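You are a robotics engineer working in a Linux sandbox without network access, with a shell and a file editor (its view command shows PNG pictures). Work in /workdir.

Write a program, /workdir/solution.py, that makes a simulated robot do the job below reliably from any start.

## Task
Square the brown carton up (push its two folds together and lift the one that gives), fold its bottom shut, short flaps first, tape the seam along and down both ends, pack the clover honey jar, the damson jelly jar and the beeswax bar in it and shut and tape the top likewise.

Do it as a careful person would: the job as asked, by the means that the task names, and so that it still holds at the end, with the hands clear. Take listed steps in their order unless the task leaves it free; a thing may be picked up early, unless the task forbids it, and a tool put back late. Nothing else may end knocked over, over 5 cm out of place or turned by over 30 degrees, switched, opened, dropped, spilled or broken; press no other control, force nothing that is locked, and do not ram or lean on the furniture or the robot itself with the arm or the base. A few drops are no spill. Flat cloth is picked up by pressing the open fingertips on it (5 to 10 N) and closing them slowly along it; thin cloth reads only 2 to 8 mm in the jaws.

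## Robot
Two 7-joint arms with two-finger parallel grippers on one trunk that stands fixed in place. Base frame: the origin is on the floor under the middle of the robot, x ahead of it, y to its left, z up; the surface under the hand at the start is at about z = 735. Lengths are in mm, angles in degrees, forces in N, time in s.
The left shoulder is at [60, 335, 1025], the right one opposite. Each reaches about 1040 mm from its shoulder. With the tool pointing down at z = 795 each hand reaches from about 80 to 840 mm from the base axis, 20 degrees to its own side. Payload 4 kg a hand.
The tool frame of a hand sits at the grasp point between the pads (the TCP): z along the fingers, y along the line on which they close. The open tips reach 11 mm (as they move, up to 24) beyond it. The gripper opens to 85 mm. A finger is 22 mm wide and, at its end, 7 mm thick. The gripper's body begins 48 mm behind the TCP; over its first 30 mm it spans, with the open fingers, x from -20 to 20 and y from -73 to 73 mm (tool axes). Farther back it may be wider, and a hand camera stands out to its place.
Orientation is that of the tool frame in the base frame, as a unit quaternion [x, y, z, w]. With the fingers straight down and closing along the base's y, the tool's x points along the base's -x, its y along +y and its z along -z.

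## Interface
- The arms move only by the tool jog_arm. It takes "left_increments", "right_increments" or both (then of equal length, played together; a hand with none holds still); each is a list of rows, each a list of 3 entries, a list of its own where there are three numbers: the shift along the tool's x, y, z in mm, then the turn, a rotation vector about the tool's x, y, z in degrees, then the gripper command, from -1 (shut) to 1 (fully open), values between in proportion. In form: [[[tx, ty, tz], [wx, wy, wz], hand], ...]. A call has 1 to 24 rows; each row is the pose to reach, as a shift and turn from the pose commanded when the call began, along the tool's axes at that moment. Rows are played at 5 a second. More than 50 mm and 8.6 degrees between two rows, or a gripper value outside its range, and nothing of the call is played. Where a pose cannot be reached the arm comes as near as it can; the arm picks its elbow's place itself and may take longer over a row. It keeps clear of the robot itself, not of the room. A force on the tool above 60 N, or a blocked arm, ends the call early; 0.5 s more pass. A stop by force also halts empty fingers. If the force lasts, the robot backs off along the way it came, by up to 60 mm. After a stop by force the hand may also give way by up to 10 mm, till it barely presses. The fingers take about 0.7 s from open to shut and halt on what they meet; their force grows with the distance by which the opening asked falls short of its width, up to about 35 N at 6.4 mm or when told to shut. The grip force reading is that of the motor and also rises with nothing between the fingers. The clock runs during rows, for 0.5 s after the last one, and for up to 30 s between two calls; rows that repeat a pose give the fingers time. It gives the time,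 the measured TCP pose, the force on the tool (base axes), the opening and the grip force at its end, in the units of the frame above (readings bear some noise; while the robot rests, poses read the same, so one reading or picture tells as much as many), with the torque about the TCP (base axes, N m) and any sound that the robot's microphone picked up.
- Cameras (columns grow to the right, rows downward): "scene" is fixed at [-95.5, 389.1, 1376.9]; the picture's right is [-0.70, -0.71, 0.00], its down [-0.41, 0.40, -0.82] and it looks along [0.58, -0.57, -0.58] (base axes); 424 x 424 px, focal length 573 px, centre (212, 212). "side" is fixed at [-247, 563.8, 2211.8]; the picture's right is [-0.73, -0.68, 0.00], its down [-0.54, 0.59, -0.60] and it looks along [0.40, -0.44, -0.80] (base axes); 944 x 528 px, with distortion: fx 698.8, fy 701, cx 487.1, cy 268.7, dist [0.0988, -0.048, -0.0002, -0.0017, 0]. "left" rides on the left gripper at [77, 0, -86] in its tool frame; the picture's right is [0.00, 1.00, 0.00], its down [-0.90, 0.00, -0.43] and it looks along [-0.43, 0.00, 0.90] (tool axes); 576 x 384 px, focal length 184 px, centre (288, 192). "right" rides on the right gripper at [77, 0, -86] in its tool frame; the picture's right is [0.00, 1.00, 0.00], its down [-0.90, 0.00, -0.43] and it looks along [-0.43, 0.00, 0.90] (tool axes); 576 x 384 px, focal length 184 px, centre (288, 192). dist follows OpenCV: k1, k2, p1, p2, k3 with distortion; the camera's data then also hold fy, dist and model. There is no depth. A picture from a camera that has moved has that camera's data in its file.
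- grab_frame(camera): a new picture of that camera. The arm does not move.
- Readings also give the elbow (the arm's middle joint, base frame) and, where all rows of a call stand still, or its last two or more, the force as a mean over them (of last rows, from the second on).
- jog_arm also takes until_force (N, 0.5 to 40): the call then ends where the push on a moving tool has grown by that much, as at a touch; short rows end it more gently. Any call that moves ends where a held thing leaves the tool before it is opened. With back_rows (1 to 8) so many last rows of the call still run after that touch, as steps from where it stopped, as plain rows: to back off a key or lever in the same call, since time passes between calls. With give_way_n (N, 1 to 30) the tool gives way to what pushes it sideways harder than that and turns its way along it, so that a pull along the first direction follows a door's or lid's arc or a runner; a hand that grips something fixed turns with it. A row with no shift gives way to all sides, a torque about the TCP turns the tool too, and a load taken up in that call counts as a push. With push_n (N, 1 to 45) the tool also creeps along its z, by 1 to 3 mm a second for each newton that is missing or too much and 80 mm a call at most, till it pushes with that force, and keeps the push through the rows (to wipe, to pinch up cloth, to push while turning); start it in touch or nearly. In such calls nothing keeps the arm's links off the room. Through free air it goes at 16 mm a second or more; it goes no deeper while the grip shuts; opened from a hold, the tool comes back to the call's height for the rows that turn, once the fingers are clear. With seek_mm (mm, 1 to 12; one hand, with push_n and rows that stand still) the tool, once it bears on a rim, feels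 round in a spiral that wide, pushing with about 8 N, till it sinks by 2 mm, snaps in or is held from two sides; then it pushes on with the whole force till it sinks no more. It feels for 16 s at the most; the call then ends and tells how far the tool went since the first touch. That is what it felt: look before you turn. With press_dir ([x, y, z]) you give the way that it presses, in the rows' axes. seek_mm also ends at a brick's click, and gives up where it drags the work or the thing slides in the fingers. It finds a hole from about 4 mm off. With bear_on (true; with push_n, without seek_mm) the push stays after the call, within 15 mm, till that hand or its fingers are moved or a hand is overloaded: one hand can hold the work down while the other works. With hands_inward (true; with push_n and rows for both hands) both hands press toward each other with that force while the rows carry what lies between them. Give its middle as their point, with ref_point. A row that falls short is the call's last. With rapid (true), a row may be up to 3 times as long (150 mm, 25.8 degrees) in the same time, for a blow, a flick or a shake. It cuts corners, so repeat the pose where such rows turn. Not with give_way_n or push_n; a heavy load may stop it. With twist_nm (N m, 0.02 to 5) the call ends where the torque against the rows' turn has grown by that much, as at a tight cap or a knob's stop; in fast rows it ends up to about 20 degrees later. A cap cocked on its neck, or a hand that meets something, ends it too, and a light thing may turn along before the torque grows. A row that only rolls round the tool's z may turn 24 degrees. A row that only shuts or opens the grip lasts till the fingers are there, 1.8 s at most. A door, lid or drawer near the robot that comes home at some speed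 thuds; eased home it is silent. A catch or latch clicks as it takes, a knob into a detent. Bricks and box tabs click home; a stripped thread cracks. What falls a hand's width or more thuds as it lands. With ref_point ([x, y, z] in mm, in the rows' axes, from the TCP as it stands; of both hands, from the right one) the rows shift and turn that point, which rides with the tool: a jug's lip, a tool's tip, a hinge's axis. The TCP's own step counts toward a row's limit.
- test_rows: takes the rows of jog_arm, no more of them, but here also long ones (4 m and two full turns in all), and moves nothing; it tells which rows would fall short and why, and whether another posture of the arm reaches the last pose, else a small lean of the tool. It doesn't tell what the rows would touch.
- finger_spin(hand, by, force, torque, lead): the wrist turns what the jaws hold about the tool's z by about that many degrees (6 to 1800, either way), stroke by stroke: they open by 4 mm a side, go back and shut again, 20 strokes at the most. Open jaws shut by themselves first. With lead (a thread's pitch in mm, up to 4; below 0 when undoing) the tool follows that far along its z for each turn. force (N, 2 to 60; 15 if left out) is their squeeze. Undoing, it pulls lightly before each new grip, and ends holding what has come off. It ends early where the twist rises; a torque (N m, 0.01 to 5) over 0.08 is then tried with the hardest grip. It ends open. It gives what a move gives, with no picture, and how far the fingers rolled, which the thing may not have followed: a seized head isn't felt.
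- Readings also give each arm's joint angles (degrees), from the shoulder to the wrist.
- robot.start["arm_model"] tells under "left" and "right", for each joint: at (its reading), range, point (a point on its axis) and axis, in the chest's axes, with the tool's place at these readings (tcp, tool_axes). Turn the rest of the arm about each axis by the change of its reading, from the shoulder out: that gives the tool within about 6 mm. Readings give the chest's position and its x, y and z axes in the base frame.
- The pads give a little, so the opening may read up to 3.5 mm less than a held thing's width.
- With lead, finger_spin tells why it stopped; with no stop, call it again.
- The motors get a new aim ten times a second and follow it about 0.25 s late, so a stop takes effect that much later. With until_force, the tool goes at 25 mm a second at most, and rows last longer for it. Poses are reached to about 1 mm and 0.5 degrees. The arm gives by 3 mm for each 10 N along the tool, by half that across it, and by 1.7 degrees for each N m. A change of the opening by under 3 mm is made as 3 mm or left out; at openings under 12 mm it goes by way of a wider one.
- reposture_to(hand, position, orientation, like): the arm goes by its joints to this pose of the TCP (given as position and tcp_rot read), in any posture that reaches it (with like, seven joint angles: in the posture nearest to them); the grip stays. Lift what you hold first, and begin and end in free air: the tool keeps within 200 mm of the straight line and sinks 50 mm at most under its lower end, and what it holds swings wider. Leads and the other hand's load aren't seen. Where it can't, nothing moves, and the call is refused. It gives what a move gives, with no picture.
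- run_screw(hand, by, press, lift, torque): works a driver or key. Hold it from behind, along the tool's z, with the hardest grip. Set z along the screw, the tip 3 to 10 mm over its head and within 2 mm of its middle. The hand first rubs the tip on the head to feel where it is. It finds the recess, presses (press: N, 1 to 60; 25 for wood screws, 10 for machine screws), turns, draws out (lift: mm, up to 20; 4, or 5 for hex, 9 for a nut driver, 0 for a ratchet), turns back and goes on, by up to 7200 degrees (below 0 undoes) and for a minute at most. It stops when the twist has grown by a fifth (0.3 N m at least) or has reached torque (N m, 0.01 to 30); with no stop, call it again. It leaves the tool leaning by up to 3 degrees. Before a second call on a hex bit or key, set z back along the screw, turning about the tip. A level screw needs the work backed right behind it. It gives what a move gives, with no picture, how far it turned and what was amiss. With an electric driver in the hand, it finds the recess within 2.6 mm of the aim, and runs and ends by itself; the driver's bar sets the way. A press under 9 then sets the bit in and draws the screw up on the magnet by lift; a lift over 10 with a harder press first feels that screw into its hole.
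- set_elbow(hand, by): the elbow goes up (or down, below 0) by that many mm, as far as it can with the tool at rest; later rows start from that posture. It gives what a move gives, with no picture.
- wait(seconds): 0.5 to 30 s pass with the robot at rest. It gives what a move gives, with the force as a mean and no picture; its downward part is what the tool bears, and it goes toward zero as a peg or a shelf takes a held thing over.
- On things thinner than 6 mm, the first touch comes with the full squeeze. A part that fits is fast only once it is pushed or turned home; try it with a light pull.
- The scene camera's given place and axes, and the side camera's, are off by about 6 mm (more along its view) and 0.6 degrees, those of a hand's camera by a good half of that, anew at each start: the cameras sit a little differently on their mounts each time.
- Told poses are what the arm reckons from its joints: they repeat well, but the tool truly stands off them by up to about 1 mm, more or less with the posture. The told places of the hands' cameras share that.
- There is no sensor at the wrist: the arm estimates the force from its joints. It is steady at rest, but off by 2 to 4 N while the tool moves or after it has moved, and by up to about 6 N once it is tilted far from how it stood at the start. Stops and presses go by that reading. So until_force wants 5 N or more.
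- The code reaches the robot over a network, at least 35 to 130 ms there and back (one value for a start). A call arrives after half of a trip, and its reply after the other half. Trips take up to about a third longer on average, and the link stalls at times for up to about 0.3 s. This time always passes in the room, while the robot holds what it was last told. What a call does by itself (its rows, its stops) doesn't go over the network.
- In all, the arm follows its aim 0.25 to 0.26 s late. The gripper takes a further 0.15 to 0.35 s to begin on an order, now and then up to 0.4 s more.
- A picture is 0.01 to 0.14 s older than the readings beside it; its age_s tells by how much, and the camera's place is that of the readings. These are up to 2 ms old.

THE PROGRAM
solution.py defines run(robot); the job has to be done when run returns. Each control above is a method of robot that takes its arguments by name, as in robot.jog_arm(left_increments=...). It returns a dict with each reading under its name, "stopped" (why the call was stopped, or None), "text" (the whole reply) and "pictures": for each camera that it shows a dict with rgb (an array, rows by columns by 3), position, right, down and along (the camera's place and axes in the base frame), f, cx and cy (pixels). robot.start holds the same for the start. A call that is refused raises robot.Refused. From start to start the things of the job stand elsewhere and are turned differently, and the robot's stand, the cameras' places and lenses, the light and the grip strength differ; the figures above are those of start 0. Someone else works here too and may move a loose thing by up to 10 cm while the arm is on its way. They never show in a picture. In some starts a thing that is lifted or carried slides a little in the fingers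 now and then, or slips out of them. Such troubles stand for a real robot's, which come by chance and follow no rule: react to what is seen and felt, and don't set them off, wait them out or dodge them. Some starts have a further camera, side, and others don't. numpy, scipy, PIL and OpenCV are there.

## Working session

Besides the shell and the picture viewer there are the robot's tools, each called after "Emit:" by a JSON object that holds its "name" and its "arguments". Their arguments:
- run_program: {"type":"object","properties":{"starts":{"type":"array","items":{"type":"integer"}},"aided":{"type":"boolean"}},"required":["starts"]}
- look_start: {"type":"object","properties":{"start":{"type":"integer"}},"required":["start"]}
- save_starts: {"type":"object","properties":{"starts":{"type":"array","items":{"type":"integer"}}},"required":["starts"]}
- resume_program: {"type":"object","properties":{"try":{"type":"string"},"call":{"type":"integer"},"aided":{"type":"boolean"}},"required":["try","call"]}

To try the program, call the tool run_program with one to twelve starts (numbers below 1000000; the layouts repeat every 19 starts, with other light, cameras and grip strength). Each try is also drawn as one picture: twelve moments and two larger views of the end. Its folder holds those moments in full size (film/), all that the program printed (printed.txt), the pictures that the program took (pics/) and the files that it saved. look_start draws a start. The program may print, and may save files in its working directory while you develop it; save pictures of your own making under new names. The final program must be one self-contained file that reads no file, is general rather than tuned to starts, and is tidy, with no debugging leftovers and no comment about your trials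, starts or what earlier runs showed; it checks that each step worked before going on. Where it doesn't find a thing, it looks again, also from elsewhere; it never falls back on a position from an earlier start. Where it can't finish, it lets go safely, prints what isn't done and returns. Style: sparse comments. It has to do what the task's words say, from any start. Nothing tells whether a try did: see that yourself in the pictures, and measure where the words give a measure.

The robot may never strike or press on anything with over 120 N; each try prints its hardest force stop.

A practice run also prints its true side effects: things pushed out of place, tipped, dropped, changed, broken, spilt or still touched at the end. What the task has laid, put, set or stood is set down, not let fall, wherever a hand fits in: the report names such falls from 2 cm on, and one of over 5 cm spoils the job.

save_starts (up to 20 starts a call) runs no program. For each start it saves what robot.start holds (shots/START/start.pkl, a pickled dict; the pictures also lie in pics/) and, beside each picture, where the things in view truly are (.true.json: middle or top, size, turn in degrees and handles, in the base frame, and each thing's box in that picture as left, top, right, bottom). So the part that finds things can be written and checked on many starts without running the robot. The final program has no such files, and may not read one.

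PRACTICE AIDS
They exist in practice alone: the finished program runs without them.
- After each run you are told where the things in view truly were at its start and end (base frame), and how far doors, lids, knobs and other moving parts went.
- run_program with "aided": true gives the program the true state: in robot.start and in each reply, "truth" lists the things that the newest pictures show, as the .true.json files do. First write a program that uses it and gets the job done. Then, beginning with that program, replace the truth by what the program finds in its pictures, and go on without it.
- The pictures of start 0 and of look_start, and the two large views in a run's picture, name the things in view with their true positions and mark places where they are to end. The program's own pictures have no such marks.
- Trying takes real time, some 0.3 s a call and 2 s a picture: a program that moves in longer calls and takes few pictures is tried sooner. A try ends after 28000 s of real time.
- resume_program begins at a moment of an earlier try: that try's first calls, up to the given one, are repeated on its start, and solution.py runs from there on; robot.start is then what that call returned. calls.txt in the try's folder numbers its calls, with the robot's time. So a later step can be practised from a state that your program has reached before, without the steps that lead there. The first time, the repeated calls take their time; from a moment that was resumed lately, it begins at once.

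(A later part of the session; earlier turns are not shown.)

```bash
cd /workdir/dev; cat core.py; cat dbg.py; cat res.sh mk.sh
```

```text
import math
from collections import namedtuple
from functools import partial

import cv2
import numpy as np
from scipy.optimize import least_squares
from scipy.spatial.distance import cdist
from scipy.spatial.transform import Rotation

X, Y, Z = np.eye(3)
LEFT, RIGHT = 'left', 'right'
HANDS = (LEFT, RIGHT)
SIDE = {LEFT: 1, RIGHT: -1}
DOWN = np.diag([-1., 1., -1.])
TABLE = 735.
SAFE = TABLE + 305
LOST = 'left the tool'


class Trouble(Exception):
    """A step did not go as it should."""


def sin(deg):
    return math.sin(math.radians(deg))


def cos(deg):
    return math.cos(math.radians(deg))


def norm(v):
    return float(np.linalg.norm(v))


def unit(v):
    return np.asarray(v, float) / norm(v)


def wrap(deg, period=360.):
    return (deg + period / 2) % period - period / 2


def heading(deg):
    return np.array([cos(deg), sin(deg), 0.])


def bearing(v):
    return math.degrees(math.atan2(v[1], v[0]))


def rot(axis, deg):
    return Rotation.from_rotvec(unit(axis) * math.radians(deg)).as_matrix()


def angle_between(Ra, Rb):
    return math.degrees(Rotation.from_matrix(Ra.T @ Rb).magnitude())


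def tool(turn, lean=0., toward=0.):
    """Fingers down, turned about the vertical, with the wrist leaning toward a bearing."""
    return rot(np.cross(Z, heading(toward)), lean) @ rot(Z, turn) @ DOWN


def swing_and_turn(R, side):
    """Splits an orientation into lean and turn, the turn taken within the wrist's range."""
    axis = np.cross(-Z, R[:, 2])
    swing = axis / max(norm(axis), 1e-9) * math.atan2(norm(axis), -R[2, 2])
    x = Rotation.from_rotvec(-swing).apply(R[:, 0])
    return swing, side * (wrap(side * bearing(-x) - 120) + 120)


def tip_length(gap):
    return 24.3 - 54 * (1 - math.sqrt(1 - ((gap / 2 - 5) / 57.15) ** 2))


class Pose:
    """A hand's place, orientation and opening; None keeps what was."""

    def __init__(self, p=None, R=None, gap=None):
        self.p = None if p is None else np.array(p, float)
        self.R, self.gap = R, gap

    def after(self, last):
        return Pose(*(b if a is None else a for a, b in zip((self.p, self.R, self.gap), (last.p, last.R, last.gap))))

    def shifted(self, by):
        return Pose(self.p + by, self.R, self.gap)

    def at_height(self, z):
        return self.shifted(Z * (z - self.p[2]))


def tip_at(point, R, gap=0.):
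    return Pose(point - R[:, 2] * tip_length(gap), R, gap)


def strain(h, pose):
    """By how much a pose lies outside the arm's easy range, in mm and degrees; 0 inside it."""
    reach = pose.p - 309.5 * pose.R[:, 2] - (60, SIDE[h] * 335, 1025)
    length, out = norm(reach), unit(reach)
    along = min((length ** 2 + 421 ** 2 - 314 ** 2) / (2 * length), 421)
    elbow = out * along + unit(Z - out * out[2]) * math.sqrt(421 ** 2 - along ** 2)
    bend = math.degrees(math.acos(np.clip(unit(reach - elbow) @ pose.R[:, 2], -1, 1)))
    return max(0., 290 - length, length - 705, bend - 108)


class Frame:
    """A place and yaw on the table: x points away from the robot, y to its left, z is the height.

    A carton's frame also has a skew, which turns the x axis alone, and the angles of its long upper flaps.
    """

    def __init__(self, x, y, yaw=0., skew=0., *folds):
        self.x, self.y, self.yaw, self.skew = float(x), float(y), float(yaw), float(skew)
        self.folds = folds or (0., 0.)
        self.R = np.column_stack([heading(yaw), heading(yaw + 90), Z])
        self.axes = np.array([heading(yaw + skew), heading(yaw + 90), Z])
        self.origin = np.array([x, y, 0.])

    def __call__(self, x, y, z=0.):
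        return self.place((x, y, z))

    def place(self, points):
        return self.origin + np.asarray(points) @ self.axes

    def local(self, points):
        return (np.asarray(points) - self.origin) @ self.R

    def tool(self, turn, lean=0., toward=0.):
        return tool(turn + self.yaw, lean, toward + self.yaw)

    def turned(self, by):
        return Frame(self.x, self.y, self.yaw + by, self.skew)

    def distance(self, other):
        return norm(self.origin - other.origin)

    def toward(self, other, k):
        return Frame(self.x + (other.x - self.x) * k, self.y + (other.y - self.y) * k,
                     self.yaw + (other.yaw - self.yaw) * k)


class Arms:
    """Moves the hands to poses in the base frame and keeps the last readings."""

    def __init__(self, robot):
        self.robot = robot
        self.reading = robot.start
        self.sounds, self.guessed = [], set(HANDS)
        self.aim = {h: Pose(self.position(h), self.orientation(h), min(85., self.gap(h))) for h in HANDS}

    def position(self, h):
        return np.array(self.reading[h + '_position'], float)

    def orientation(self, h):
        return Rotation.from_quat(self.reading[h + '_tcp_rot']).as_matrix()

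    def force(self, h):
        return np.array(self.reading[h + '_force'], float)

    def torque(self, h):
        return np.array(self.reading[h + '_torque'], float)

    def gap(self, h):
        return self.reading[h + '_finger_gap']

    def joints(self, h):
        return np.array(self.reading[h + '_joint angles'], float)

    def lag(self, h):
        """How far the hand is held off its aim."""
        return self.position(h) - self.aim[h].p

    def settle(self, h):
        """After a stop the aim is the pose that was reached, which the readings tell only roughly."""
        self.aim[h] = Pose(self.position(h), self.orientation(h), self.aim[h].gap)
        self.guessed.add(h)

    def note(self, reply):
        self.reading = reply
        for line in reply['text'].split('\n'):
            if line.startswith('heard:'):
                self.sounds += [word.strip() for word in line[6:].split(',')]

    def wait(self, seconds):
        self.note(self.robot.wait(seconds=seconds))

    def reposture(self, h, pose, joints):
        """Goes to a pose by the joints, after which the aim is known exactly again."""
        try:
            self.note(self.robot.reposture_to(hand=h, position=pose.p.tolist(), like=list(joints),
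                                              orientation=Rotation.from_matrix(pose.R).as_quat().tolist()))
        except self.robot.Refused:
            return
        if self.reading['stopped']:
            self.settle(h)
        else:
            self.aim[h] = Pose(pose.p, pose.R, self.aim[h].gap)
            self.guessed.discard(h)

    def row(self, h, pose):
        aim = self.aim[h]
        turn = np.degrees(Rotation.from_matrix(aim.R.T @ pose.R).as_rotvec())
        return [(aim.R.T @ (pose.p - aim.p)).tolist(), turn.tolist(), pose.gap / 42.5 - 1]

    def play(self, tracks, **options):
        """Plays equally long lists of poses; returns why it ended early, or None."""
        count = len(next(iter(tracks.values())))
        size = math.ceil(count / math.ceil(count / 24))
        for i in range(0, count, size):
            part = {h: track[i:i + size] for h, track in tracks.items()}
            rows = {h + '_increments': [self.row(h, pose) for pose in part[h]] for h in part}
            try:
                self.note(self.robot.jog_arm(**rows, **options))
            except self.robot.Refused as refusal:
                return str(refusal)
            self.aim.update({h: part[h][-1] for h in part})
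            if self.reading['stopped']:
                for h in HANDS:
                    self.settle(h)
                return self.reading['stopped']
            for h in part:
                off = norm(self.lag(h)) + 3 * angle_between(self.aim[h].R, self.orientation(h))
                if h + ' hand out of reach' in self.reading['text'] and off > 8:
                    self.settle(h)
                    return f'the {h} hand is out of reach'
        return None

    def tracks(self, ways, step, turn):
        """Rows through the given poses, the hands keeping time with each other."""
        last = {h: self.aim[h] for h in ways}
        tracks = {h: [] for h in ways}
        for i in range(max(map(len, ways.values()))):
            goal = {h: way[min(i, len(way) - 1)].after(last[h]) for h, way in ways.items()}
            ends, count = {}, 1
            for h in ways:
                (s0, t0), (s1, t1) = ends[h] = [swing_and_turn(q.R, SIDE[h]) for q in (last[h], goal[h])]
                if angle_between(last[h].R, goal[h].R) < 45:
                    t1 = t0 + wrap(t1 - t0)
                    ends[h][1] = s1, t1
                sweep = math.degrees(norm(s1 - s0)) + abs(t1 - t0)
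                count = max(count, math.ceil(norm(goal[h].p - last[h].p) / step), math.ceil(sweep / turn))
            for h in ways:
                (s0, t0), (s1, t1) = ends[h]
                for k in np.arange(1, count + 1) / count:
                    R = Rotation.from_rotvec(s0 + (s1 - s0) * k).as_matrix() @ tool(t0 + (t1 - t0) * k)
                    tracks[h].append(Pose(last[h].p + (goal[h].p - last[h].p) * k, R, goal[h].gap))
            last = goal
        return tracks

    def attempt(self, ways, step=35., turn=8., **options):
        return self.play(self.tracks(ways, step, turn), **options)

    def move(self, ways, letting_go=False, **options):
        stopped = self.attempt(ways, **options)
        for _ in range(2 * letting_go):
            if stopped and LOST in stopped:
                stopped = self.attempt({h: way[-1:] for h, way in ways.items()}, **options)
        if stopped:
            raise Trouble(stopped)

    def go(self, h, *way, **options):
        self.move({h: way}, **options)

    def both(self, pose, *args, **options):
        """Both hands go through pose(hand, *a) for each a."""
        self.move({h: [pose(h, *a) for a in args] for h in HANDS}, **options)

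    def shift(self, h, by, **options):
        self.go(h, self.aim[h].shifted(by), **options)

    def rise(self, height, hands=HANDS, **options):
        ways = {h: [self.aim[h].at_height(height)] for h in hands if self.aim[h].p[2] < height - 1}
        if ways:
            self.move(ways, **options)

    def touch(self, h, by, force=6.):
        """Moves on until the hand meets something; tells whether it did."""
        return bool(self.attempt({h: [self.aim[h].shifted(by)]}, step=3., until_force=force))

    def grip(self, gaps):
        self.move({h: [Pose(gap=gap)] * 6 for h, gap in gaps.items()})


import glob, pickle, sys, traceback, time
np.set_printoptions(precision=1, suppress=True, linewidth=200)
LOG = open('log.txt', 'w'); COUNT = [0]; LAST = {}
def log(*a): print(*a, file=LOG, flush=True)


def truth(reply):
    return {x['name']: x for x in reply.get('truth') or []}


def state(T):
    out = [''.join(w[0] for w in k.split()[2:]) + f"={t['now']:.0f}" for k, t in sorted(T.items()) if 'now' in t and not k.endswith(('back wall', 'right wall'))]
    if 'brown carton left wall' in T and 'brown carton right wall' in T:
        l, r = (np.array(T[f'brown carton {k} wall']['centre']) for k in ('left', 'right'))
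        out += [f"| box {(l + r) / 2} {wrap(bearing(l - r) - 90, 180):.1f}"]
    out += [f"| {k.split()[0]} {t['centre']} {t.get('yaw', '')} {t.get('tilt', '')}" for k, t in T.items() if k.endswith(('jar', 'bar', 'gun', 'brown carton'))]
    return ' '.join(out).replace('.0,', ',').replace('.0]', ']').replace('.0 ', ' ')


def snap(arms, cam, name):
    r = arms.robot.grab_frame(camera=cam)
    p = r['pictures'][cam]; COUNT[0] += 1
    cv2.imwrite(f'd{COUNT[0]:03d}_{name}.png', p['rgb'][:, :, ::-1])
    if cam in HANDS:
        pickle.dump(dict(pic=p, truth=r.get('truth'), gap=arms.gap(cam), aim=(arms.position(cam), arms.orientation(cam)), mount=LAST.get('mounts', {}).get(cam)), open(f'd{COUNT[0]:03d}_{name}.pkl', 'wb'))
    if r.get('truth'): log(f'   ST{COUNT[0]}', state(truth(r)))
    return p


def F(f): return f and (f.x, f.y, f.yaw, f.skew)
def G(t): return t and Frame(*t)


def FIRST(job):
    if not RESUME: return 0
    D = pickle.load(open(glob.glob(f'/workdir/runs/{RESUME[0]}/step{RESUME[1]:02d}.pkl')[0], 'rb'))
    b = job.bench = Bench.__new__(Bench); b.__dict__.update(D['bench'])
    b.things = {k: G(v) for k, v in D['things'].items()}; b.work, b.halfway = G(D['work']), G(D['halfway'])
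    job.box, job.gun_home = G(D['box']), G(D['home'])
    for h in HANDS: job.mounts[h][:] = D['mounts'][h]
    LAST['step'] = RESUME[1]; LAST['calls'] = D['calls']; LAST['mounts'] = job.mounts
    return RESUME[1]


def dbg(a, tag, picture=False, hands=HANDS, job=None):
    if job:
        k = LAST['step'] = LAST.get('step', 0) + 1
        b = job.bench
        if b: pickle.dump(dict(bench={k: v for k, v in b.__dict__.items() if k not in ('things', 'work', 'halfway')}, things={k: F(v) for k, v in b.things.items()},
                               work=F(b.work), halfway=F(b.halfway), box=F(job.box), home=F(job.gun_home), mounts=job.mounts, calls=LAST.get('calls')), open(f'step{k - 1:02d}.pkl', 'wb'))
        tag += f' #{k - 1}'
    log(f"[{tag}] t={a.reading['clock']} n={LAST.get('calls')}", *a.sounds[getattr(a, 'told', 0):])
    a.told = len(a.sounds)
    for h in hands:
        log('  ', h[0], a.position(h), 'lag', a.lag(h), 'F', a.force(h), 'T', a.torque(h), a.gap(h), ' '.join(f'{q:.0f}' for q in a.joints(h)))
    if picture and (PICTURES or tag == 'trouble'):
        snap(a, 'scene', tag.split()[0])
    if tag == 'trouble': log(traceback.format_exc()[-900:])


def view(self, h):
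    self.hands.wait(.5)
    LAST['mounts'] = self.mounts
    return View(snap(self.hands, h, h), self.mounts[h], self.hands.gap(h))


_note = Arms.note
def note(self, reply):
    _note(self, reply)
    extra = [l[:170] for l in reply['text'].split('\n') if l and not l.startswith(('clock', 'left_', 'right_', 'chest', 'left joints', 'right joints', 'heard', 'stops so far', 'stopped in row', 'waited'))]
    if extra: log('   NOTE', extra)


_find = find
def find(views, name, *a, **k):
    f = _find(views, name, *a, **k)
    log('   find', name, f and f'{f.x:.1f} {f.y:.1f} {f.yaw:.1f} sk {f.skew:.1f} fits {f.fits:.2f} seen {f.seen:.2f}' + (f' folds {np.array(f.folds)}' if f.folds[0] > 1 else ''))
    return f


_Bench = Bench.__init__
def bench(self, *a):
    _Bench(self, *a); log('BENCH', self.edge, self.work.x, {k[:4]: (round(f.x), round(f.y), round(f.yaw)) for k, f in self.things.items()}, LAST['mounts'])


class Counting:
    def __init__(self, robot): self.__dict__['r'] = robot
    def __getattr__(self, k):
        v = getattr(self.r, k)
        if k in ('jog_arm', 'wait', 'grab_frame', 'reposture_to', 'test_rows'): LAST['calls'] = LAST.get('calls', 0) + 1
        return v


PICTURES = False
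RESUME, STOP = None, None
Arms.note, Arms.dbg, Job.view, Bench.__init__ = note, dbg, view, bench
_run = run
def run(robot):
    t = time.time(); _run(Counting(robot)); print('real', round(time.time() - t))
#!/bin/bash
# res.sh RUN STEP STOP : build for resuming
cd /workdir/dev; ./mk.sh core.py see.py plan.py hands.py job.py dbg.py
if [ -n "$1" ]; then sed -i "s/^RESUME, STOP = .*/RESUME, STOP = ('$1*', $2), ${3:-None}/" ../solution.py; grep -h "STEP.*#$2\]" ../runs/$1*/log.txt; fi
#!/bin/bash
cd /workdir/dev; cat "$@" > /workdir/solution.py; python -m py_compile /workdir/solution.py
```

```bash
cd /workdir/dev; cat hands.py
```

```text
class Hands(Arms):
    """What the hands do to the carton, given where it is."""

    def drag_flat(self, way):
        """Slides the flat carton along a list of frames under two fingertips."""
        middle = way[len(way) // 2].yaw
        flip = middle - wrap(middle, 180)

        def on(h, frame, z):
            R = tool(np.clip(middle - flip, -10, 25), 12, middle - flip + SIDE[h] * 90)
            return tip_at(frame.turned(-flip)(0, SIDE[h] * 95, z + 11 * abs(R[2, 0]) + 7 * abs(R[2, 1])), R)
        self.both(on, (way[0], SAFE - 20), (way[0], TABLE + 40))
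        self.both(on, (way[0], TABLE + 20), step=10)
        self.both(on, (way[0], TABLE + 5), step=3)
        self.dbg('press')
        self.both(on, *[(frame, TABLE + 5) for frame in way[1:]], step=12, turn=4)
        self.both(on, (way[-1], TABLE + 30), step=8)

    def open_tube(self, flat):
        """Pushes the two folds together and swings the right one up until the walls stand square."""
        def finger(h, y, z, lean=10):
            return tip_at(flat(0, y, z), flat.tool(0, lean, 90 * SIDE[h]))

        def outside(h, z):
            return finger(h, SIDE[h] * (FLAT_END + 17), z)

        def tip(h):
            return flat.local(self.position(h) + self.orientation(h)[:, 2] * tip_length(0))
        self.both(outside, (SAFE - 20,), (TABLE + 45,))
        self.both(outside, (TABLE + 22,), step=10)
        level = {}
        for h, above in ((LEFT, .3), (RIGHT, 7.)):
            if not self.touch(h, -Z * 28, 5) or tip(h)[2] > TABLE + 7:
                raise Trouble('the table was not felt beside the folds')
            level[h] = tip(h)[2] + above
        self.both(lambda h: outside(h, level[h]), ())
        self.go(LEFT, finger(LEFT, FLAT_END + 7, level[LEFT]), step=4)
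        if not self.touch(RIGHT, flat.R @ Y * 42, 8):
            raise Trouble('the folds were not felt')
        y = {h: tip(h)[1] for h in HANDS}
        self.dbg(f'folds {y} {level}')

        def stage(h, angle, squeeze, lean):
            if h == LEFT:
                return finger(h, y[h] - squeeze * .8, level[h] + (lean - 10) * .06, lean)
            return finger(h, y[h] + squeeze + 2 * HALF_WIDTH * (cos(2) - cos(angle)),
                          level[h] + 2 * HALF_WIDTH * (sin(angle) - sin(2)))
        self.both(stage, (2, 9, 10), step=1)
        self.both(stage, (8, 9, 10), step=1)
        self.dbg('a8')
        keys = np.array([(8, 9, 10), (20, 5, 10), (40, 3, 25), (65, 3, 42), (86, 3, 42)], float)
        for a, b in zip(keys, keys[1:]):
            self.both(stage, *np.linspace(a, b, 9)[1:])
        self.dbg('a86', True)
        return Frame(*flat(0, tip(LEFT)[1] - 7 - END)[:2], flat.yaw)

    def clasp_tube(self, tube):
        """Brings the fingertips from the folds onto the end walls, keeping the tube from springing back."""
        high = {LEFT: -22., RIGHT: 42.}
        self.both(lambda h: clasp(h, tube, ON_SIDE + high[h], gap=0), (), step=8, turn=4)
        self.dbg('slid', True)
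        self.both(lambda h, k: clasp(h, tube, ON_SIDE + 12 * k + high[h] * (1 - k), gap=85 * k),
                  *[(k,) for k in np.linspace(0, 1, 9)[1:]])
        self.both(clasp, (tube, ON_SIDE + 6), step=3)
        self.dbg('opened', True)

    def roll_over(self, start, low, goal, high, gap=60., lean=52., skew=0.):
        """Turns the clasped carton a quarter about its long axis, near side up, and sets it down."""
        def hand(h, frame, z, roll, squeeze):
            return clasp(h, frame, z, roll, squeeze, gap, lean, skew)
        self.both(hand, (start, low, 0, 7), step=1.5)
        self.dbg('squeeze')
        peak = TABLE + 165
        way = []
        for k in np.linspace(0, 1, 21):
            base = low + (high - low) * k + 12
            way.append((start.toward(goal, k), base + (peak - base) * sin(180 * k) ** .6, 90 * k, 7))
        self.both(hand, *way, step=12)
        self.dbg('rolled', True)
        self.both(hand, (goal, high, 90, 6), (goal, high - 5, 90, 2), step=2, letting_go=True)
        self.both(hand, (goal, high - 5, 90, -22), step=4, letting_go=True)

    def reach_ends(self, box, height):
        self.both(clasp, (box, SAFE - 15, 72, -35, 60, 40), (box, height, 72, -22, 60, 48))

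    def leave_ends(self, box, height):
        self.both(clasp, (box, height + 15, 80, -35, 60, 48), (box, SAFE - 15, 72, -45, 60, 40), step=25)

    def turn_over(self, box, low, goal, high):
        """Takes the stiff carton between the hands and turns it a quarter."""
        self.reach_ends(box, low)
        self.both(clasp, *[(box, low, roll, -22, 60, 48) for roll in (48, 24, 0)], step=20)
        self.both(clasp, (box, low, 0, 0, 60, 52), step=5)
        self.roll_over(box, low, goal, high)
        self.leave_ends(goal, high)

    def slide(self, box, goal, height):
        """Slides the stiff carton along the table between the hands."""
        self.reach_ends(box, height)
        self.both(clasp, (box, height, 72, 5, 60, 48), step=4)
        self.both(clasp, *[(box.toward(goal, k), height + 1, 72, 5, 60, 48) for k in (.25, .5, .75, 1)], step=8, turn=3)
        self.both(clasp, (goal, height, 72, -22, 60, 48), step=4, letting_go=True)
        self.leave_ends(goal, height)

    def square(self, tube, goal, bend):
        """Takes both short flaps, works the corners past square so that they stay, and puts the carton at the goal."""
        def pinch(h, frame, skew, z, gap):
            return Pose(Frame(frame.x, frame.y, frame.yaw)(0, SIDE[h] * HALF_LENGTH, ON_FLAPS + z), frame.tool(180 + skew), gap)
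        self.both(pinch, (tube, tube.skew, 190, 48))
        self.both(pinch, (tube, tube.skew, 113, 48), step=20)
        self.grip({h: 0. for h in HANDS})
        self.dbg('pinched', True)
        if not all(1 < self.gap(h) < 8 for h in HANDS):
            self.grip({h: 48. for h in HANDS})
            raise Trouble('a short flap was missed')
        self.both(pinch, (goal, 0, 113, 0), (goal, bend, 113, 0), step=10, turn=4)
        self.wait(15)
        self.both(pinch, (goal, 0, 113, 0), turn=4)
        self.grip({h: 48. for h in HANDS})
        self.both(pinch, (goal, 0, 190, 48), step=20)

    @staticmethod
    def on_short_flap(h, box, height, angle, radius, x=0., reach=11.):
        inward = radius * sin(angle) - reach * np.clip((90 - angle) / 15, -1, 1)
        return box(x, SIDE[h] * (HALF_LENGTH - inward), height + SHORT_HINGE + radius * cos(angle) + 2)

    def fold_long_flaps(self, hands, box, height, y):
        """Folds the near flap with the left hand, the far one with the right, and keeps them pressed."""
        def tip(h, inward, z):
            point = box(-SIDE[h] * (HALF_WIDTH - inward), y, height + LONG_HINGE + z)
            return tip_at(point, box.tool(90 - SIDE[h] * 90, 45, SIDE[h] * 90))
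        self.move({h: [tip(h, 25, 110), tip(h, -30, 110), tip(h, -30, 74)] for h in hands})
        arc = [(a, np.interp(a, (0, 25, 55), (70, 58, 48))) for a in np.linspace(0, 102, 18)]
        self.move({h: [tip(h, r * sin(a) - 14 * cos(a), r * cos(a) + 7 * sin(a)) for a, r in arc] for h in hands}, step=10)

    def leave_long_flaps(self, box):
        self.wait(15)
        self.both(lambda h, out, up: self.aim[h].shifted(box.R @ (-SIDE[h] * out, 0, up)),
                  (8, 35), (25, 75), (28, 135), step=20)

    def fold_bottom(self, box):
        """Bends the short flaps far enough in to stay level, then folds the long flaps over them."""
        def tip(h, angle):
            point = self.on_short_flap(h, box, ON_FLAPS, angle, 56)
            return tip_at(point, box.tool(90, np.interp(angle, (105, 150), (22, 10)), SIDE[h] * 90))
        self.both(lambda h: tip(h, -20).shifted(Z * 70), ())
        self.both(tip, *[(a,) for a in np.linspace(-20, 150, 22)], step=12)
        self.dbg('deep', True)
        self.wait(10)
        self.both(lambda h: self.aim[h].shifted(Z * 175), (), step=15)
        self.dbg('short', True)
        self.fold_long_flaps(HANDS, box, ON_FLAPS, 0)
        self.dbg('long', True)
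        self.leave_long_flaps(box)

    def fold_top(self, box):
        """One open hand keeps both short flaps down on the jars until the first long flap lies over them."""
        def tip(h, angle):
            if h == RIGHT:
                point = self.on_short_flap(h, box, UPRIGHT, angle, np.interp(angle, (50, 98), (58, 45)), 40, 9)
                return tip_at(point, box.tool(180, 40, -90))
            point = self.on_short_flap(h, box, UPRIGHT, angle, np.interp(angle, (50, 98), (58, 68)), -33, 1)
            R = box.tool(0, np.interp(angle, (50, 95), (20, 0)), 90)
            return tip_at(point - 42.5 * R[:, 1], R, 85.)
        self.both(lambda h: tip(h, -22).shifted(Z * 70), ())
        self.both(tip, *[(a,) for a in np.linspace(-22, 98, 18)], step=12)
        self.shift(RIGHT, Z * 100, step=15)
        self.go(LEFT, tip_at(box(-33, 0, TABLE + 71), box.tool(0), 85.), step=4)
        self.dbg('short', True)
        self.fold_long_flaps([RIGHT], box, UPRIGHT, -45)
        self.dbg('far', True)
        self.shift(LEFT, Z * 125, step=15)
        self.fold_long_flaps([LEFT], box, UPRIGHT, -15)
        self.dbg('long', True)
        self.leave_long_flaps(box)

    def tape(self, box, height, gun_axes, roller_place, firmer):
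        """Rolls one strip up the right end, along the seam and down the left end, and cuts it.

        The left hand keeps the long flaps down meanwhile. The gun's axes and roller are given in the right tool's frame.
        """
        top = height + LID

        def gun(y, z, pitch):
            R = box.R @ rot(X, pitch) @ np.column_stack([-Z, -Y, -X]) @ gun_axes.T
            return Pose(box(0, y, top + z) - R @ roller_place, R, 0.)

        def straddle(z, gap=60.):
            return tip_at(box(0, 78, top + 7 + z), box.tool(90, 40, 90), gap)

        def aside(z):
            return tip_at(box(58, 15, top + 6 + z), box.tool(45, 35, 45))

        def roller():
            return box.local(self.position(RIGHT) + self.orientation(RIGHT) @ roller_place) - Z * top

        def lag(y, z):
            return roller()[1:] - (y, z)

        def press(y, z, pitch, outward, wanted):
            """Presses the roller on the card until the arm gives by so much more than in free air; returns that aim."""
            aim = np.array([y, z], float)
            for _ in range(5):
                self.go(RIGHT, gun(*aim, pitch), step=3, turn=3)
                missing = wanted + firmer - (lag(*aim) - free) @ outward
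                show(f'missing {missing:.1f} free {free} aim {aim}')
                if abs(missing) < 1:
                    return aim
                aim -= np.multiply(outward, np.clip(1.1 * missing, -5, 4))
            raise Trouble('the card was not felt with the roller')

        def show(tag, picture=False):
            self.dbg(f'{tag} roller {roller()}', picture, [RIGHT])
        end = END + ROLLER_RADIUS
        self.rise(top + 200, [RIGHT], step=25)
        self.go(LEFT, straddle(110), straddle(60))
        self.go(LEFT, straddle(0), step=8)
        self.go(LEFT, straddle(-9), step=3)
        self.dbg('straddle', True, [LEFT])
        self.go(RIGHT, gun(-190, 60, 25), step=25, turn=6)
        self.go(RIGHT, gun(-150, 0, 33), gun(-136, -TAIL - 8, 33), step=15)
        self.go(RIGHT, gun(-134, -TAIL, 33), step=3)
        free = lag(-134, -TAIL)
        wall, _ = press(-end + 7, -TAIL, 33, (-1, 0), 6.5)
        self.go(RIGHT, gun(wall, -12, 33), step=5)
        show('upA')
        self.go(RIGHT, gun(wall, 14, 33), gun(-112, 15, 20), gun(-108, 11, 12), step=3, turn=3)
        _, level = press(-100, 7.5, 6, (0, 1), 5.)
        self.go(RIGHT, gun(-70, level, -3), gun(-25, level, -6), step=7, turn=3)
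        show('half', True)
        self.go(LEFT, straddle(-4, 68), straddle(40, 68), step=6, letting_go=True)
        self.go(LEFT, aside(40).shifted(box.R @ (20, 60, 0)), aside(20))
        self.go(LEFT, aside(-10), step=4)
        self.go(RIGHT, gun(40, level, -12), step=7, turn=3)
        show('mid')
        self.go(RIGHT, gun(105, level, -20), step=7, turn=3)
        show('endtop')
        self.go(RIGHT, gun(120, level + 1, -20), gun(127, level, -22), gun(131, 6, -28), step=3, turn=3)
        self.go(RIGHT, gun(131, 5, -52), gun(131, 2, -52), gun(131, -1, -52), turn=4)
        free = lag(131, -1)
        wall, _ = press(end - 7, -7, -52, (1, 0), 6.)
        self.go(RIGHT, gun(wall, -TAIL, -52), step=5)
        show('wallB', True)
        for pitch in (-40, -34, -28, -22):
            heard = len(self.sounds)
            self.go(RIGHT, gun(wall, -TAIL, pitch), turn=2)
            show(f'cut{pitch}')
            if 'snap' in self.sounds[heard:]:
                break
        self.go(RIGHT, gun(160, -TAIL, -35), gun(170, 40, -25), step=12)
        self.go(LEFT, aside(60), step=15, letting_go=True)
        self.go(LEFT, Pose(box(60, 250, top + 220), box.tool(90, 20, 90)))
        self.go(RIGHT, gun(100, 80, 0), gun(-190, 80, 10), step=25, turn=6)
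        show('back')
```

```bash
cd /workdir/dev; cat job.py
```

```text
PARKED = {LEFT: Pose((470, 130, 1065), tool(90), 85.), RIGHT: Pose((470, -470, 1065), tool(-90), 85.)}
POSTURE = {LEFT: (9, 22, -26, 77, 9, 83, 56), RIGHT: (-55, 26, -57, 81, 22, 84, 88)}
FLOOR = 2 * CARD
HAND = {FLAT: RIGHT, GUN: RIGHT, **dict.fromkeys(GOODS, LEFT)}
TRIES = 2


class Job:
    def __init__(self, robot):
        self.robot, self.hands = robot, Hands(robot)
        self.mounts = {h: np.zeros(6) for h in HANDS}
        self.bench = self.box = self.overhead = self.gun_home = self.held = None

    def view(self, h):
        self.hands.wait(.5)
        return View(self.robot.grab_frame(camera=h)['pictures'][h], self.mounts[h], self.hands.gap(h))

    def park(self):
        """Brings the empty hands up and apart, and unwinds an arm that has come into an odd posture."""
        hands = self.hands
        hands.rise(SAFE)
        hands.attempt({h: [PARKED[h]] for h in HANDS}, step=45.)
        for h in HANDS:
            off = abs(hands.joints(h) - POSTURE[h]).max()
            if off > 55:
                hands.dbg('odd', False, [h])
                hands.attempt({h: [Pose(PARKED[h].p + Z * 45)]})
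            if off > 20 or h in hands.guessed:
                hands.reposture(h, PARKED[h].shifted(Z * 45 * (off > 55)), POSTURE[h])
        if any(norm(hands.aim[h].p - PARKED[h].p) > 1 for h in HANDS):
            hands.move({h: [PARKED[h]] for h in HANDS})
        hands.dbg('parked')

    def sweep(self, shift=0.):
        """Views of the whole table from both hands."""
        self.park()
        views = {h: [] for h in HANDS}
        for x, turn in ((390, 5), (470, 90), (523, 180)):
            self.hands.both(lambda h: Pose((x + shift, SIDE[h] * (255 + shift) - 125, 1065), tool(SIDE[h] * turn)), ())
            for h in HANDS:
                views[h].append(self.view(h))
        return views

    def find_loose(self, views, name):
        h, y = {FLAT: (None, -130), GUN: (RIGHT, -500)}.get(name, (LEFT, 130))
        everything = views[LEFT] + views[RIGHT]
        return (find(views.get(h, everything), name, SHAPES[name], Frame(470, y), 360)
                or find(everything, name, SHAPES[name], Frame(470, -150), 620))

    def survey(self, attempt):
        """Finds everything, and on these things how the two cameras sit on their mounts."""
        views = self.sweep(40. * (0, 1, -1)[attempt % 3])
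        everything, mounts = views[LEFT] + views[RIGHT], list(self.mounts.values())
        for mount in mounts:
            mount[:] = 0
        sheet, = search(everything, SHEET, Frame(460, -130), 340, cell=5.)
        flat, = fit(everything, [(SHAPES[FLAT], slot_to_left(everything, sheet))], (9, 5, 3), mounts)
        things = {FLAT: flat if flat.fits > .7 else None, **{name: self.find_loose(views, name) for name in (GUN, *GOODS)}}
        missing = [name for name, frame in things.items() if frame is None]
        if missing:
            raise Trouble('not found: ' + ', '.join(missing))
        frames = fit(everything, [(SHAPES[name], frame) for name, frame in things.items()], (3, 2), mounts)
        self.bench = Bench(everything, dict(zip(things, frames)))

    def look(self, h, frame, height, turn):
        """A view with the hand's camera over a place, or as near to that as the arm likes."""
        R = tool(turn)
        pose = Pose(frame(0, 0, height) - 54 * R[:, 0], R, 85.)
        for _ in range(15):
            if strain(h, pose):
                pose = pose.shifted(.1 * ((380, SIDE[h] * 300, height) - pose.p))
        self.hands.rise(SAFE, [h])
        self.hands.go(h, pose, step=45.)
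        return self.view(h)

    def locate(self, name, turn=None):
        """Looks where a loose thing lies now: from above its last place, else all over the table."""
        things = self.bench.things
        h = HAND[name]
        for _ in range(4):
            last = things[name]
            facing = {GUN: last.yaw - 180, FLAT: wrap(last.yaw, 180) - 180}.get(name, turn)
            middle = Frame(*last(-20, 0)[:2]) if name == GUN else last
            view = self.look(h, middle, SAFE + 40 * (name == FLAT), facing)
            for other in set(things) & set(GOODS) - {name} if h == LEFT else ():
                things[other] = find([view], other, SHAPES[other], things[other], 120) or things[other]
            found = find([view], name, SHAPES[name], last, 130) or self.find_loose(self.sweep(), name)
            if found is None:
                break
            things[name] = found
            if found.distance(last) < 30:
                return found
        raise Trouble(f'the {name} was not found')

    def see_carton(self, shape):
        """Looks at the standing carton from above; None if it does not have that shape."""
        height = max(shape.top + 170, SAFE)
        for above in (0, 70, 0):
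            last = self.box
            self.overhead = self.look(RIGHT, last, height + above, last.yaw - 180)
            box = find([self.overhead], CARTON, shape, last, 130, last.yaw + np.arange(-48, 49, 3))
            if box:
                self.box = box
                if box.distance(last) < 35 and box.seen > .8:
                    return box if box.fits > .6 else None
        return None

    def carton_at_work(self, shape, height, goal=None):
        """The stiff carton's place, after bringing it to where there is room to work on it."""
        goal = goal or self.bench.work
        for _ in range(3):
            box = self.see_carton(shape)
            if box is None:
                raise Trouble('the carton does not stand as it should')
            box = Frame(box.x, box.y, box.yaw)
            if abs(box.x - goal.x) < 15 and abs(box.y - goal.y) < 20 and abs(box.yaw - goal.yaw) < 6:
                return box
            self.hands.slide(box, goal, height)
            self.box = goal
            self.park()
        raise Trouble('the carton does not stay at the work place')

    def take(self, name, choose):
        """Grips a loose thing in the pose chosen for its place, looking once more on the way down."""
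        hands, things = self.hands, self.bench.things
        h = HAND[name]
        for _ in range(4):
            frame = self.locate(name, swing_and_turn(choose(things[name]).R, SIDE[h])[1])
            pose = choose(frame)
            high = Pose(pose.p + Z * 200, pose.R, 85.)
            hands.go(h, Pose(R=pose.R), high.at_height(max(high.p[2], SAFE - 40)), high.shifted(-Z * 100))
            again, = fit([self.view(h)], [(SHAPES[name], frame)])
            hands.dbg(f'again {name} {again.distance(frame):.1f} {again.fits:.2f} {again.seen:.2f}', False, [h])
            if again.fits < .4 or again.distance(frame) > 5:
                continue
            hands.go(h, pose.shifted(Z * 70), step=15)
            if hands.touch(h, -Z * 70, 10):
                continue
            hands.grip({h: 0. if name == GUN else WIDTH[name] - 6})
            hands.dbg('gripped', False, [h])
            if self.holds(name):
                self.held = name, pose
                return frame, pose
            hands.grip({h: pose.gap})
        raise Trouble(f'the {name} could not be gripped')

    def holds(self, name):
        return -4.5 < self.hands.gap(HAND[name]) - WIDTH[name] < 3

    def set_down(self, pose, gap):
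        """Lowers what a hand holds until it stands, lets go and lifts the fingers off it."""
        hands, h = self.hands, HAND[self.held[0]]
        hands.touch(h, Z * (pose.p[2] - 1 - hands.aim[h].p[2]), 8)
        hands.dbg('set', False, [h])
        hands.move({h: [Pose(gap=gap)] * 6}, letting_go=True)
        self.held = None
        hands.shift(h, Z * 50, step=15, letting_go=True)

    def put_back(self):
        name, pose = self.held
        hands, h = self.hands, HAND[name]
        hands.rise(SAFE - 20, [h], step=20)
        hands.go(h, Pose(pose.p, pose.R).at_height(SAFE - 20), Pose(pose.p + Z * 30), step=25, turn=6)
        self.set_down(pose, pose.gap)

    def carry(self, goal, lift):
        """Carries what a hand holds low over the table to a goal and sets it down."""
        name, pose = self.held
        hands, h, start = self.hands, HAND[name], self.bench.things[name]

        def at(k, z):
            frame = start.toward(goal, k)
            return Pose(frame.place(start.local(pose.p)) + Z * z, frame.R @ start.R.T @ pose.R)
        hands.go(h, at(0, lift), step=8)
        hands.go(h, at(.5, lift), at(1, lift), step=14, turn=4)
        self.bench.things[name] = goal
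        self.set_down(at(1, 0), pose.gap)

    def move_gun(self, goal, arrived):
        """Slides the gun to a goal, unless it has arrived where it should be."""
        for attempt in range(4):
            if arrived(self.locate(GUN)):
                return
            if attempt < 3:
                gun, _ = self.take(GUN, lambda gun: gun_grip(gun, 0))
                self.gun_home = self.gun_home or gun
                self.carry(Frame(goal.x, goal.y, gun.yaw + wrap(goal.yaw - gun.yaw)), 4)
                self.park()
        raise Trouble('the tape gun does not stay where it is laid')

    def ready_gun(self):
        def handy(gun):
            return gun.y < -605 and gun.x < 570 and -5 < gun.yaw < 32 and strain(RIGHT, gun_grip(gun, GUN_LEAN)) < 8
        self.move_gun(self.bench.gun_stand(), handy)

    def make_room(self, attempt):
        """Moves the gun and whatever lies on the work place aside."""
        bench = self.bench
        for name in sorted(set(GOODS) & set(bench.things), key=lambda name: -bench.things[name].y):
            if bench.in_the_way(name, bench.things[name]) or bench.grasp(name, bench.things[name])[1] < 8:
                _, pose = self.take(name, lambda frame: bench.grasp(name, frame, (0, 20, 35, -20))[0])
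                self.carry(*bench.aside(name, pose))
                if bench.in_the_way(name, self.locate(name, 90)):
                    raise Trouble(f'the {name} is still in the way')
        self.park()
        self.ready_gun()

    def stand_up(self, attempt):
        """Slides the flat carton to the work place, opens it and stands it on its top flaps."""
        hands, bench = self.hands, self.bench
        if not (self.box and self.see_carton(TUBE)):
            tube = hands.open_tube(self.flat_at_work())
            hands.clasp_tube(tube)
            self.box = Frame(bench.work.x, bench.work.y, 3)
            hands.roll_over(tube, ON_SIDE + 6, self.box, ON_FLAPS, 85., 58., 8.)
            hands.leave_ends(self.box, ON_FLAPS)
            self.park()
            if not self.see_carton(TUBE):
                raise Trouble('the carton does not stand')
        del bench.things[FLAT]

    def flat_at_work(self):
        bench = self.bench
        goal = Frame(bench.work.x, bench.work.y - HALF_WIDTH)
        for _ in range(7):
            flat = self.locate(FLAT)
            flat = Frame(flat.x, flat.y, wrap(flat.yaw))
            if abs(flat.x - goal.x) < 10 and abs(flat.y - goal.y) < 20 and abs(flat.yaw) < 4:
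                return flat
            step = goal if abs(flat.yaw) < 80 else goal.turned(flat.yaw - 70 * np.sign(flat.yaw))
            self.hands.drag_flat([flat] + bench.flat_way(flat, step))
            bench.things[FLAT] = step
            self.park()
        raise Trouble('the flat carton does not slide to the work place')

    def square_up(self, attempt):
        work = self.bench.work
        for _ in range(4):
            tube = self.see_carton(TUBE)
            if tube is None:
                raise Trouble('the carton does not stand')
            if abs(tube.skew) < 5 and tube.distance(work) < 15 and abs(tube.yaw - work.yaw) < 6:
                return
            self.hands.square(tube, work, 45. if tube.skew < -3 else 0.)
            self.box = work
            self.park()
        raise Trouble('the corners do not stay square')

    def fold_bottom(self, attempt):
        if attempt == 0 or not self.folded(BOTTOM_UP):
            if attempt:
                self.square_up(attempt)
            self.hands.fold_bottom(Frame(self.box.x, self.box.y, self.box.yaw + self.box.skew / 3))
            self.park()
            if not self.folded(BOTTOM_UP):
                raise Trouble('the flaps do not stay folded')

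    def folded(self, shape, angle=42.):
        box = self.see_carton(shape)
        return box is not None and min(box.folds) > angle

    def seal(self, shape, height, attempt):
        """Tapes the upper seam and lays the gun down again."""
        hands = self.hands
        self.ready_gun()
        box = self.carton_at_work(shape, height)
        gun, pose = self.take(GUN, lambda gun: gun_grip(gun, GUN_LEAN))
        roller = (gun(*ROLLER, GUN_HEIGHT) - pose.p) @ pose.R - hands.lag(RIGHT) @ pose.R * (1, 0, 1)
        hands.shift(RIGHT, Z * 12, step=4)
        hands.tape(box, height, pose.R.T @ gun.R, roller, attempt)
        self.put_back()
        self.park()
        if not self.folded(shape, 80.) or not self.taped(self.box, height + LID):
            raise Trouble('the tape is not on all the way')

    def taped(self, box, top):
        """Looks at both ends of the carton for tape along the seam and down the walls."""
        views, shares = [], []
        for h in HANDS:
            views.append(self.look(h, Frame(*box(0, SIDE[h] * 240)[:2]), top + 110, box.yaw - 180 * (h == RIGHT)))
            shares.append(tape_share(views[-1:], box, [(SIDE[h] * END, top - depth) for depth in range(12, 45, 4)]))
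            self.park()
        shares.append(tape_share(views, box, [(y, top) for y in range(-100, 101, 5)]))
        self.hands.dbg(f'TAPE {shares}', False, [])
        return min(shares) > .93

    def turn_upright(self, attempt):
        work, halfway = self.bench.work, self.bench.halfway
        if attempt == 0 or self.folded(BOTTOM_UP, 80.):
            self.hands.turn_over(self.carton_at_work(BOTTOM_UP, ON_FLAPS), ON_FLAPS, halfway, ON_SIDE)
            self.box = halfway
            self.park()
        if attempt == 0 or self.see_carton(ON_ITS_SIDE):
            self.hands.turn_over(self.carton_at_work(ON_ITS_SIDE, ON_SIDE, halfway), ON_SIDE, work, UPRIGHT)
            self.box = work
            self.park()
        if not self.see_carton(OPEN_BOX):
            raise Trouble('the carton does not stand upright')

    def packed(self, name):
        """Whether the last view into the carton shows a thing at its place."""
        place = Frame(*self.box(0, SLOTS[name][0])[:2])
        return looks_like(name, [self.overhead], place, SHAPES[name].top + FLOOR)

    def pack(self, name, attempt):
        box = self.carton_at_work(OPEN_BOX, UPRIGHT)
        if not self.packed(name):
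            self.park()
            self.put_in(name, box)
            self.park()
            if not (self.see_carton(OPEN_BOX) and self.packed(name)):
                raise Trouble(f'the {name} is not at its place in the carton')
        del self.bench.things[name]

    def put_in(self, name, box):
        hands = self.hands
        y, lean, height = SLOTS[name]
        _, pose = self.take(name, lambda frame: self.bench.grasp(name, frame)[0])
        goal = Pose(box(0, y, TABLE + FLOOR + height), box.tool(90, lean, 90))
        high = Pose(box(0, y * .55, UPRIGHT + 200), box.tool(90, max(lean, 0), 90))
        rim = Pose(box(0, y * .7, TABLE + 160), box.tool(90, max(lean, -12), 90))
        self.view(LEFT)
        hands.shift(LEFT, Z * 12, step=5)
        hands.rise(high.p[2], [LEFT], step=25)
        hands.go(LEFT, Pose((min(pose.p[0], box.x), max(pose.p[1], 130), high.p[2])), high, step=25)
        self.view(LEFT)
        hands.go(LEFT, rim, goal.shifted(Z * 50), step=15, turn=4)
        self.set_down(goal, WIDTH[name] + 7)
        hands.go(LEFT, rim, high, step=20)

    def fold_top(self, attempt):
        if attempt == 0 or not self.folded(SHUT_BOX):
            self.hands.fold_top(self.carton_at_work(OPEN_BOX, UPRIGHT))
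            self.park()
            if not self.folded(SHUT_BOX):
                raise Trouble('the flaps do not stay folded')

    def tidy(self, attempt):
        home = self.gun_home
        if home:
            self.move_gun(home, lambda gun: gun.distance(home) < 20 and abs(wrap(gun.yaw - home.yaw)) < 10)
        self.park()

    def recover(self):
        """Draws the hands back from the work, puts back what one of them holds, and parks them."""
        hands = self.hands
        if self.held and not self.holds(self.held[0]):
            self.held = None
        for h in HANDS:
            aim = hands.aim[h]
            if aim.p[2] < SAFE - 30 and not (self.held and HAND[self.held[0]] == h):
                hands.attempt({h: [Pose(gap=min(85., hands.gap(h) + 10))] * 5})
                hands.attempt({h: [hands.aim[h].shifted(-aim.R[:, 2] * 35)]}, step=10)
                hands.attempt({h: [hands.aim[h].at_height(SAFE)]}, step=20)
        if self.held:
            hands.attempt({h: [PARKED[h]] for h in HANDS if h != HAND[self.held[0]]})
            self.put_back()
        self.park()

    def run(self):
        steps = [('find the things', self.survey), ('make room', self.make_room),
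                 ('open the carton', self.stand_up), ('square it up', self.square_up),
                 ('fold the bottom', self.fold_bottom), ('tape the bottom', partial(self.seal, BOTTOM_UP, ON_FLAPS)),
                 ('turn the carton upright', self.turn_upright),
                 *[('pack the ' + name, partial(self.pack, name)) for name in GOODS],
                 ('fold the top', self.fold_top), ('tape the top', partial(self.seal, SHUT_BOX, UPRIGHT)),
                 ('put the tape gun back', self.tidy)]
        steps = steps[FIRST(self):STOP]
        for k, (what, step) in enumerate(steps):
            self.hands.dbg('STEP ' + what, False, [], self)
            if not self.persist(what, step):
                if step != self.tidy:
                    self.persist(*steps[-1])
                print('Not done: ' + ', '.join(what for what, _ in steps[k:-1] or steps[-1:]))
                return
        print('Done.')

    def persist(self, what, step):
        for attempt in range(TRIES):
            try:
                step(attempt)
                return True
            except Trouble as trouble:
                self.hands.dbg('trouble', True)
                print(f'Trouble at "{what}": {trouble}')
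            try:
                self.recover()
            except Trouble as trouble:
                self.hands.dbg('trouble', True)
                print(f'Trouble in letting go: {trouble}')
        return False


def run(robot):
    Job(robot).run()
```

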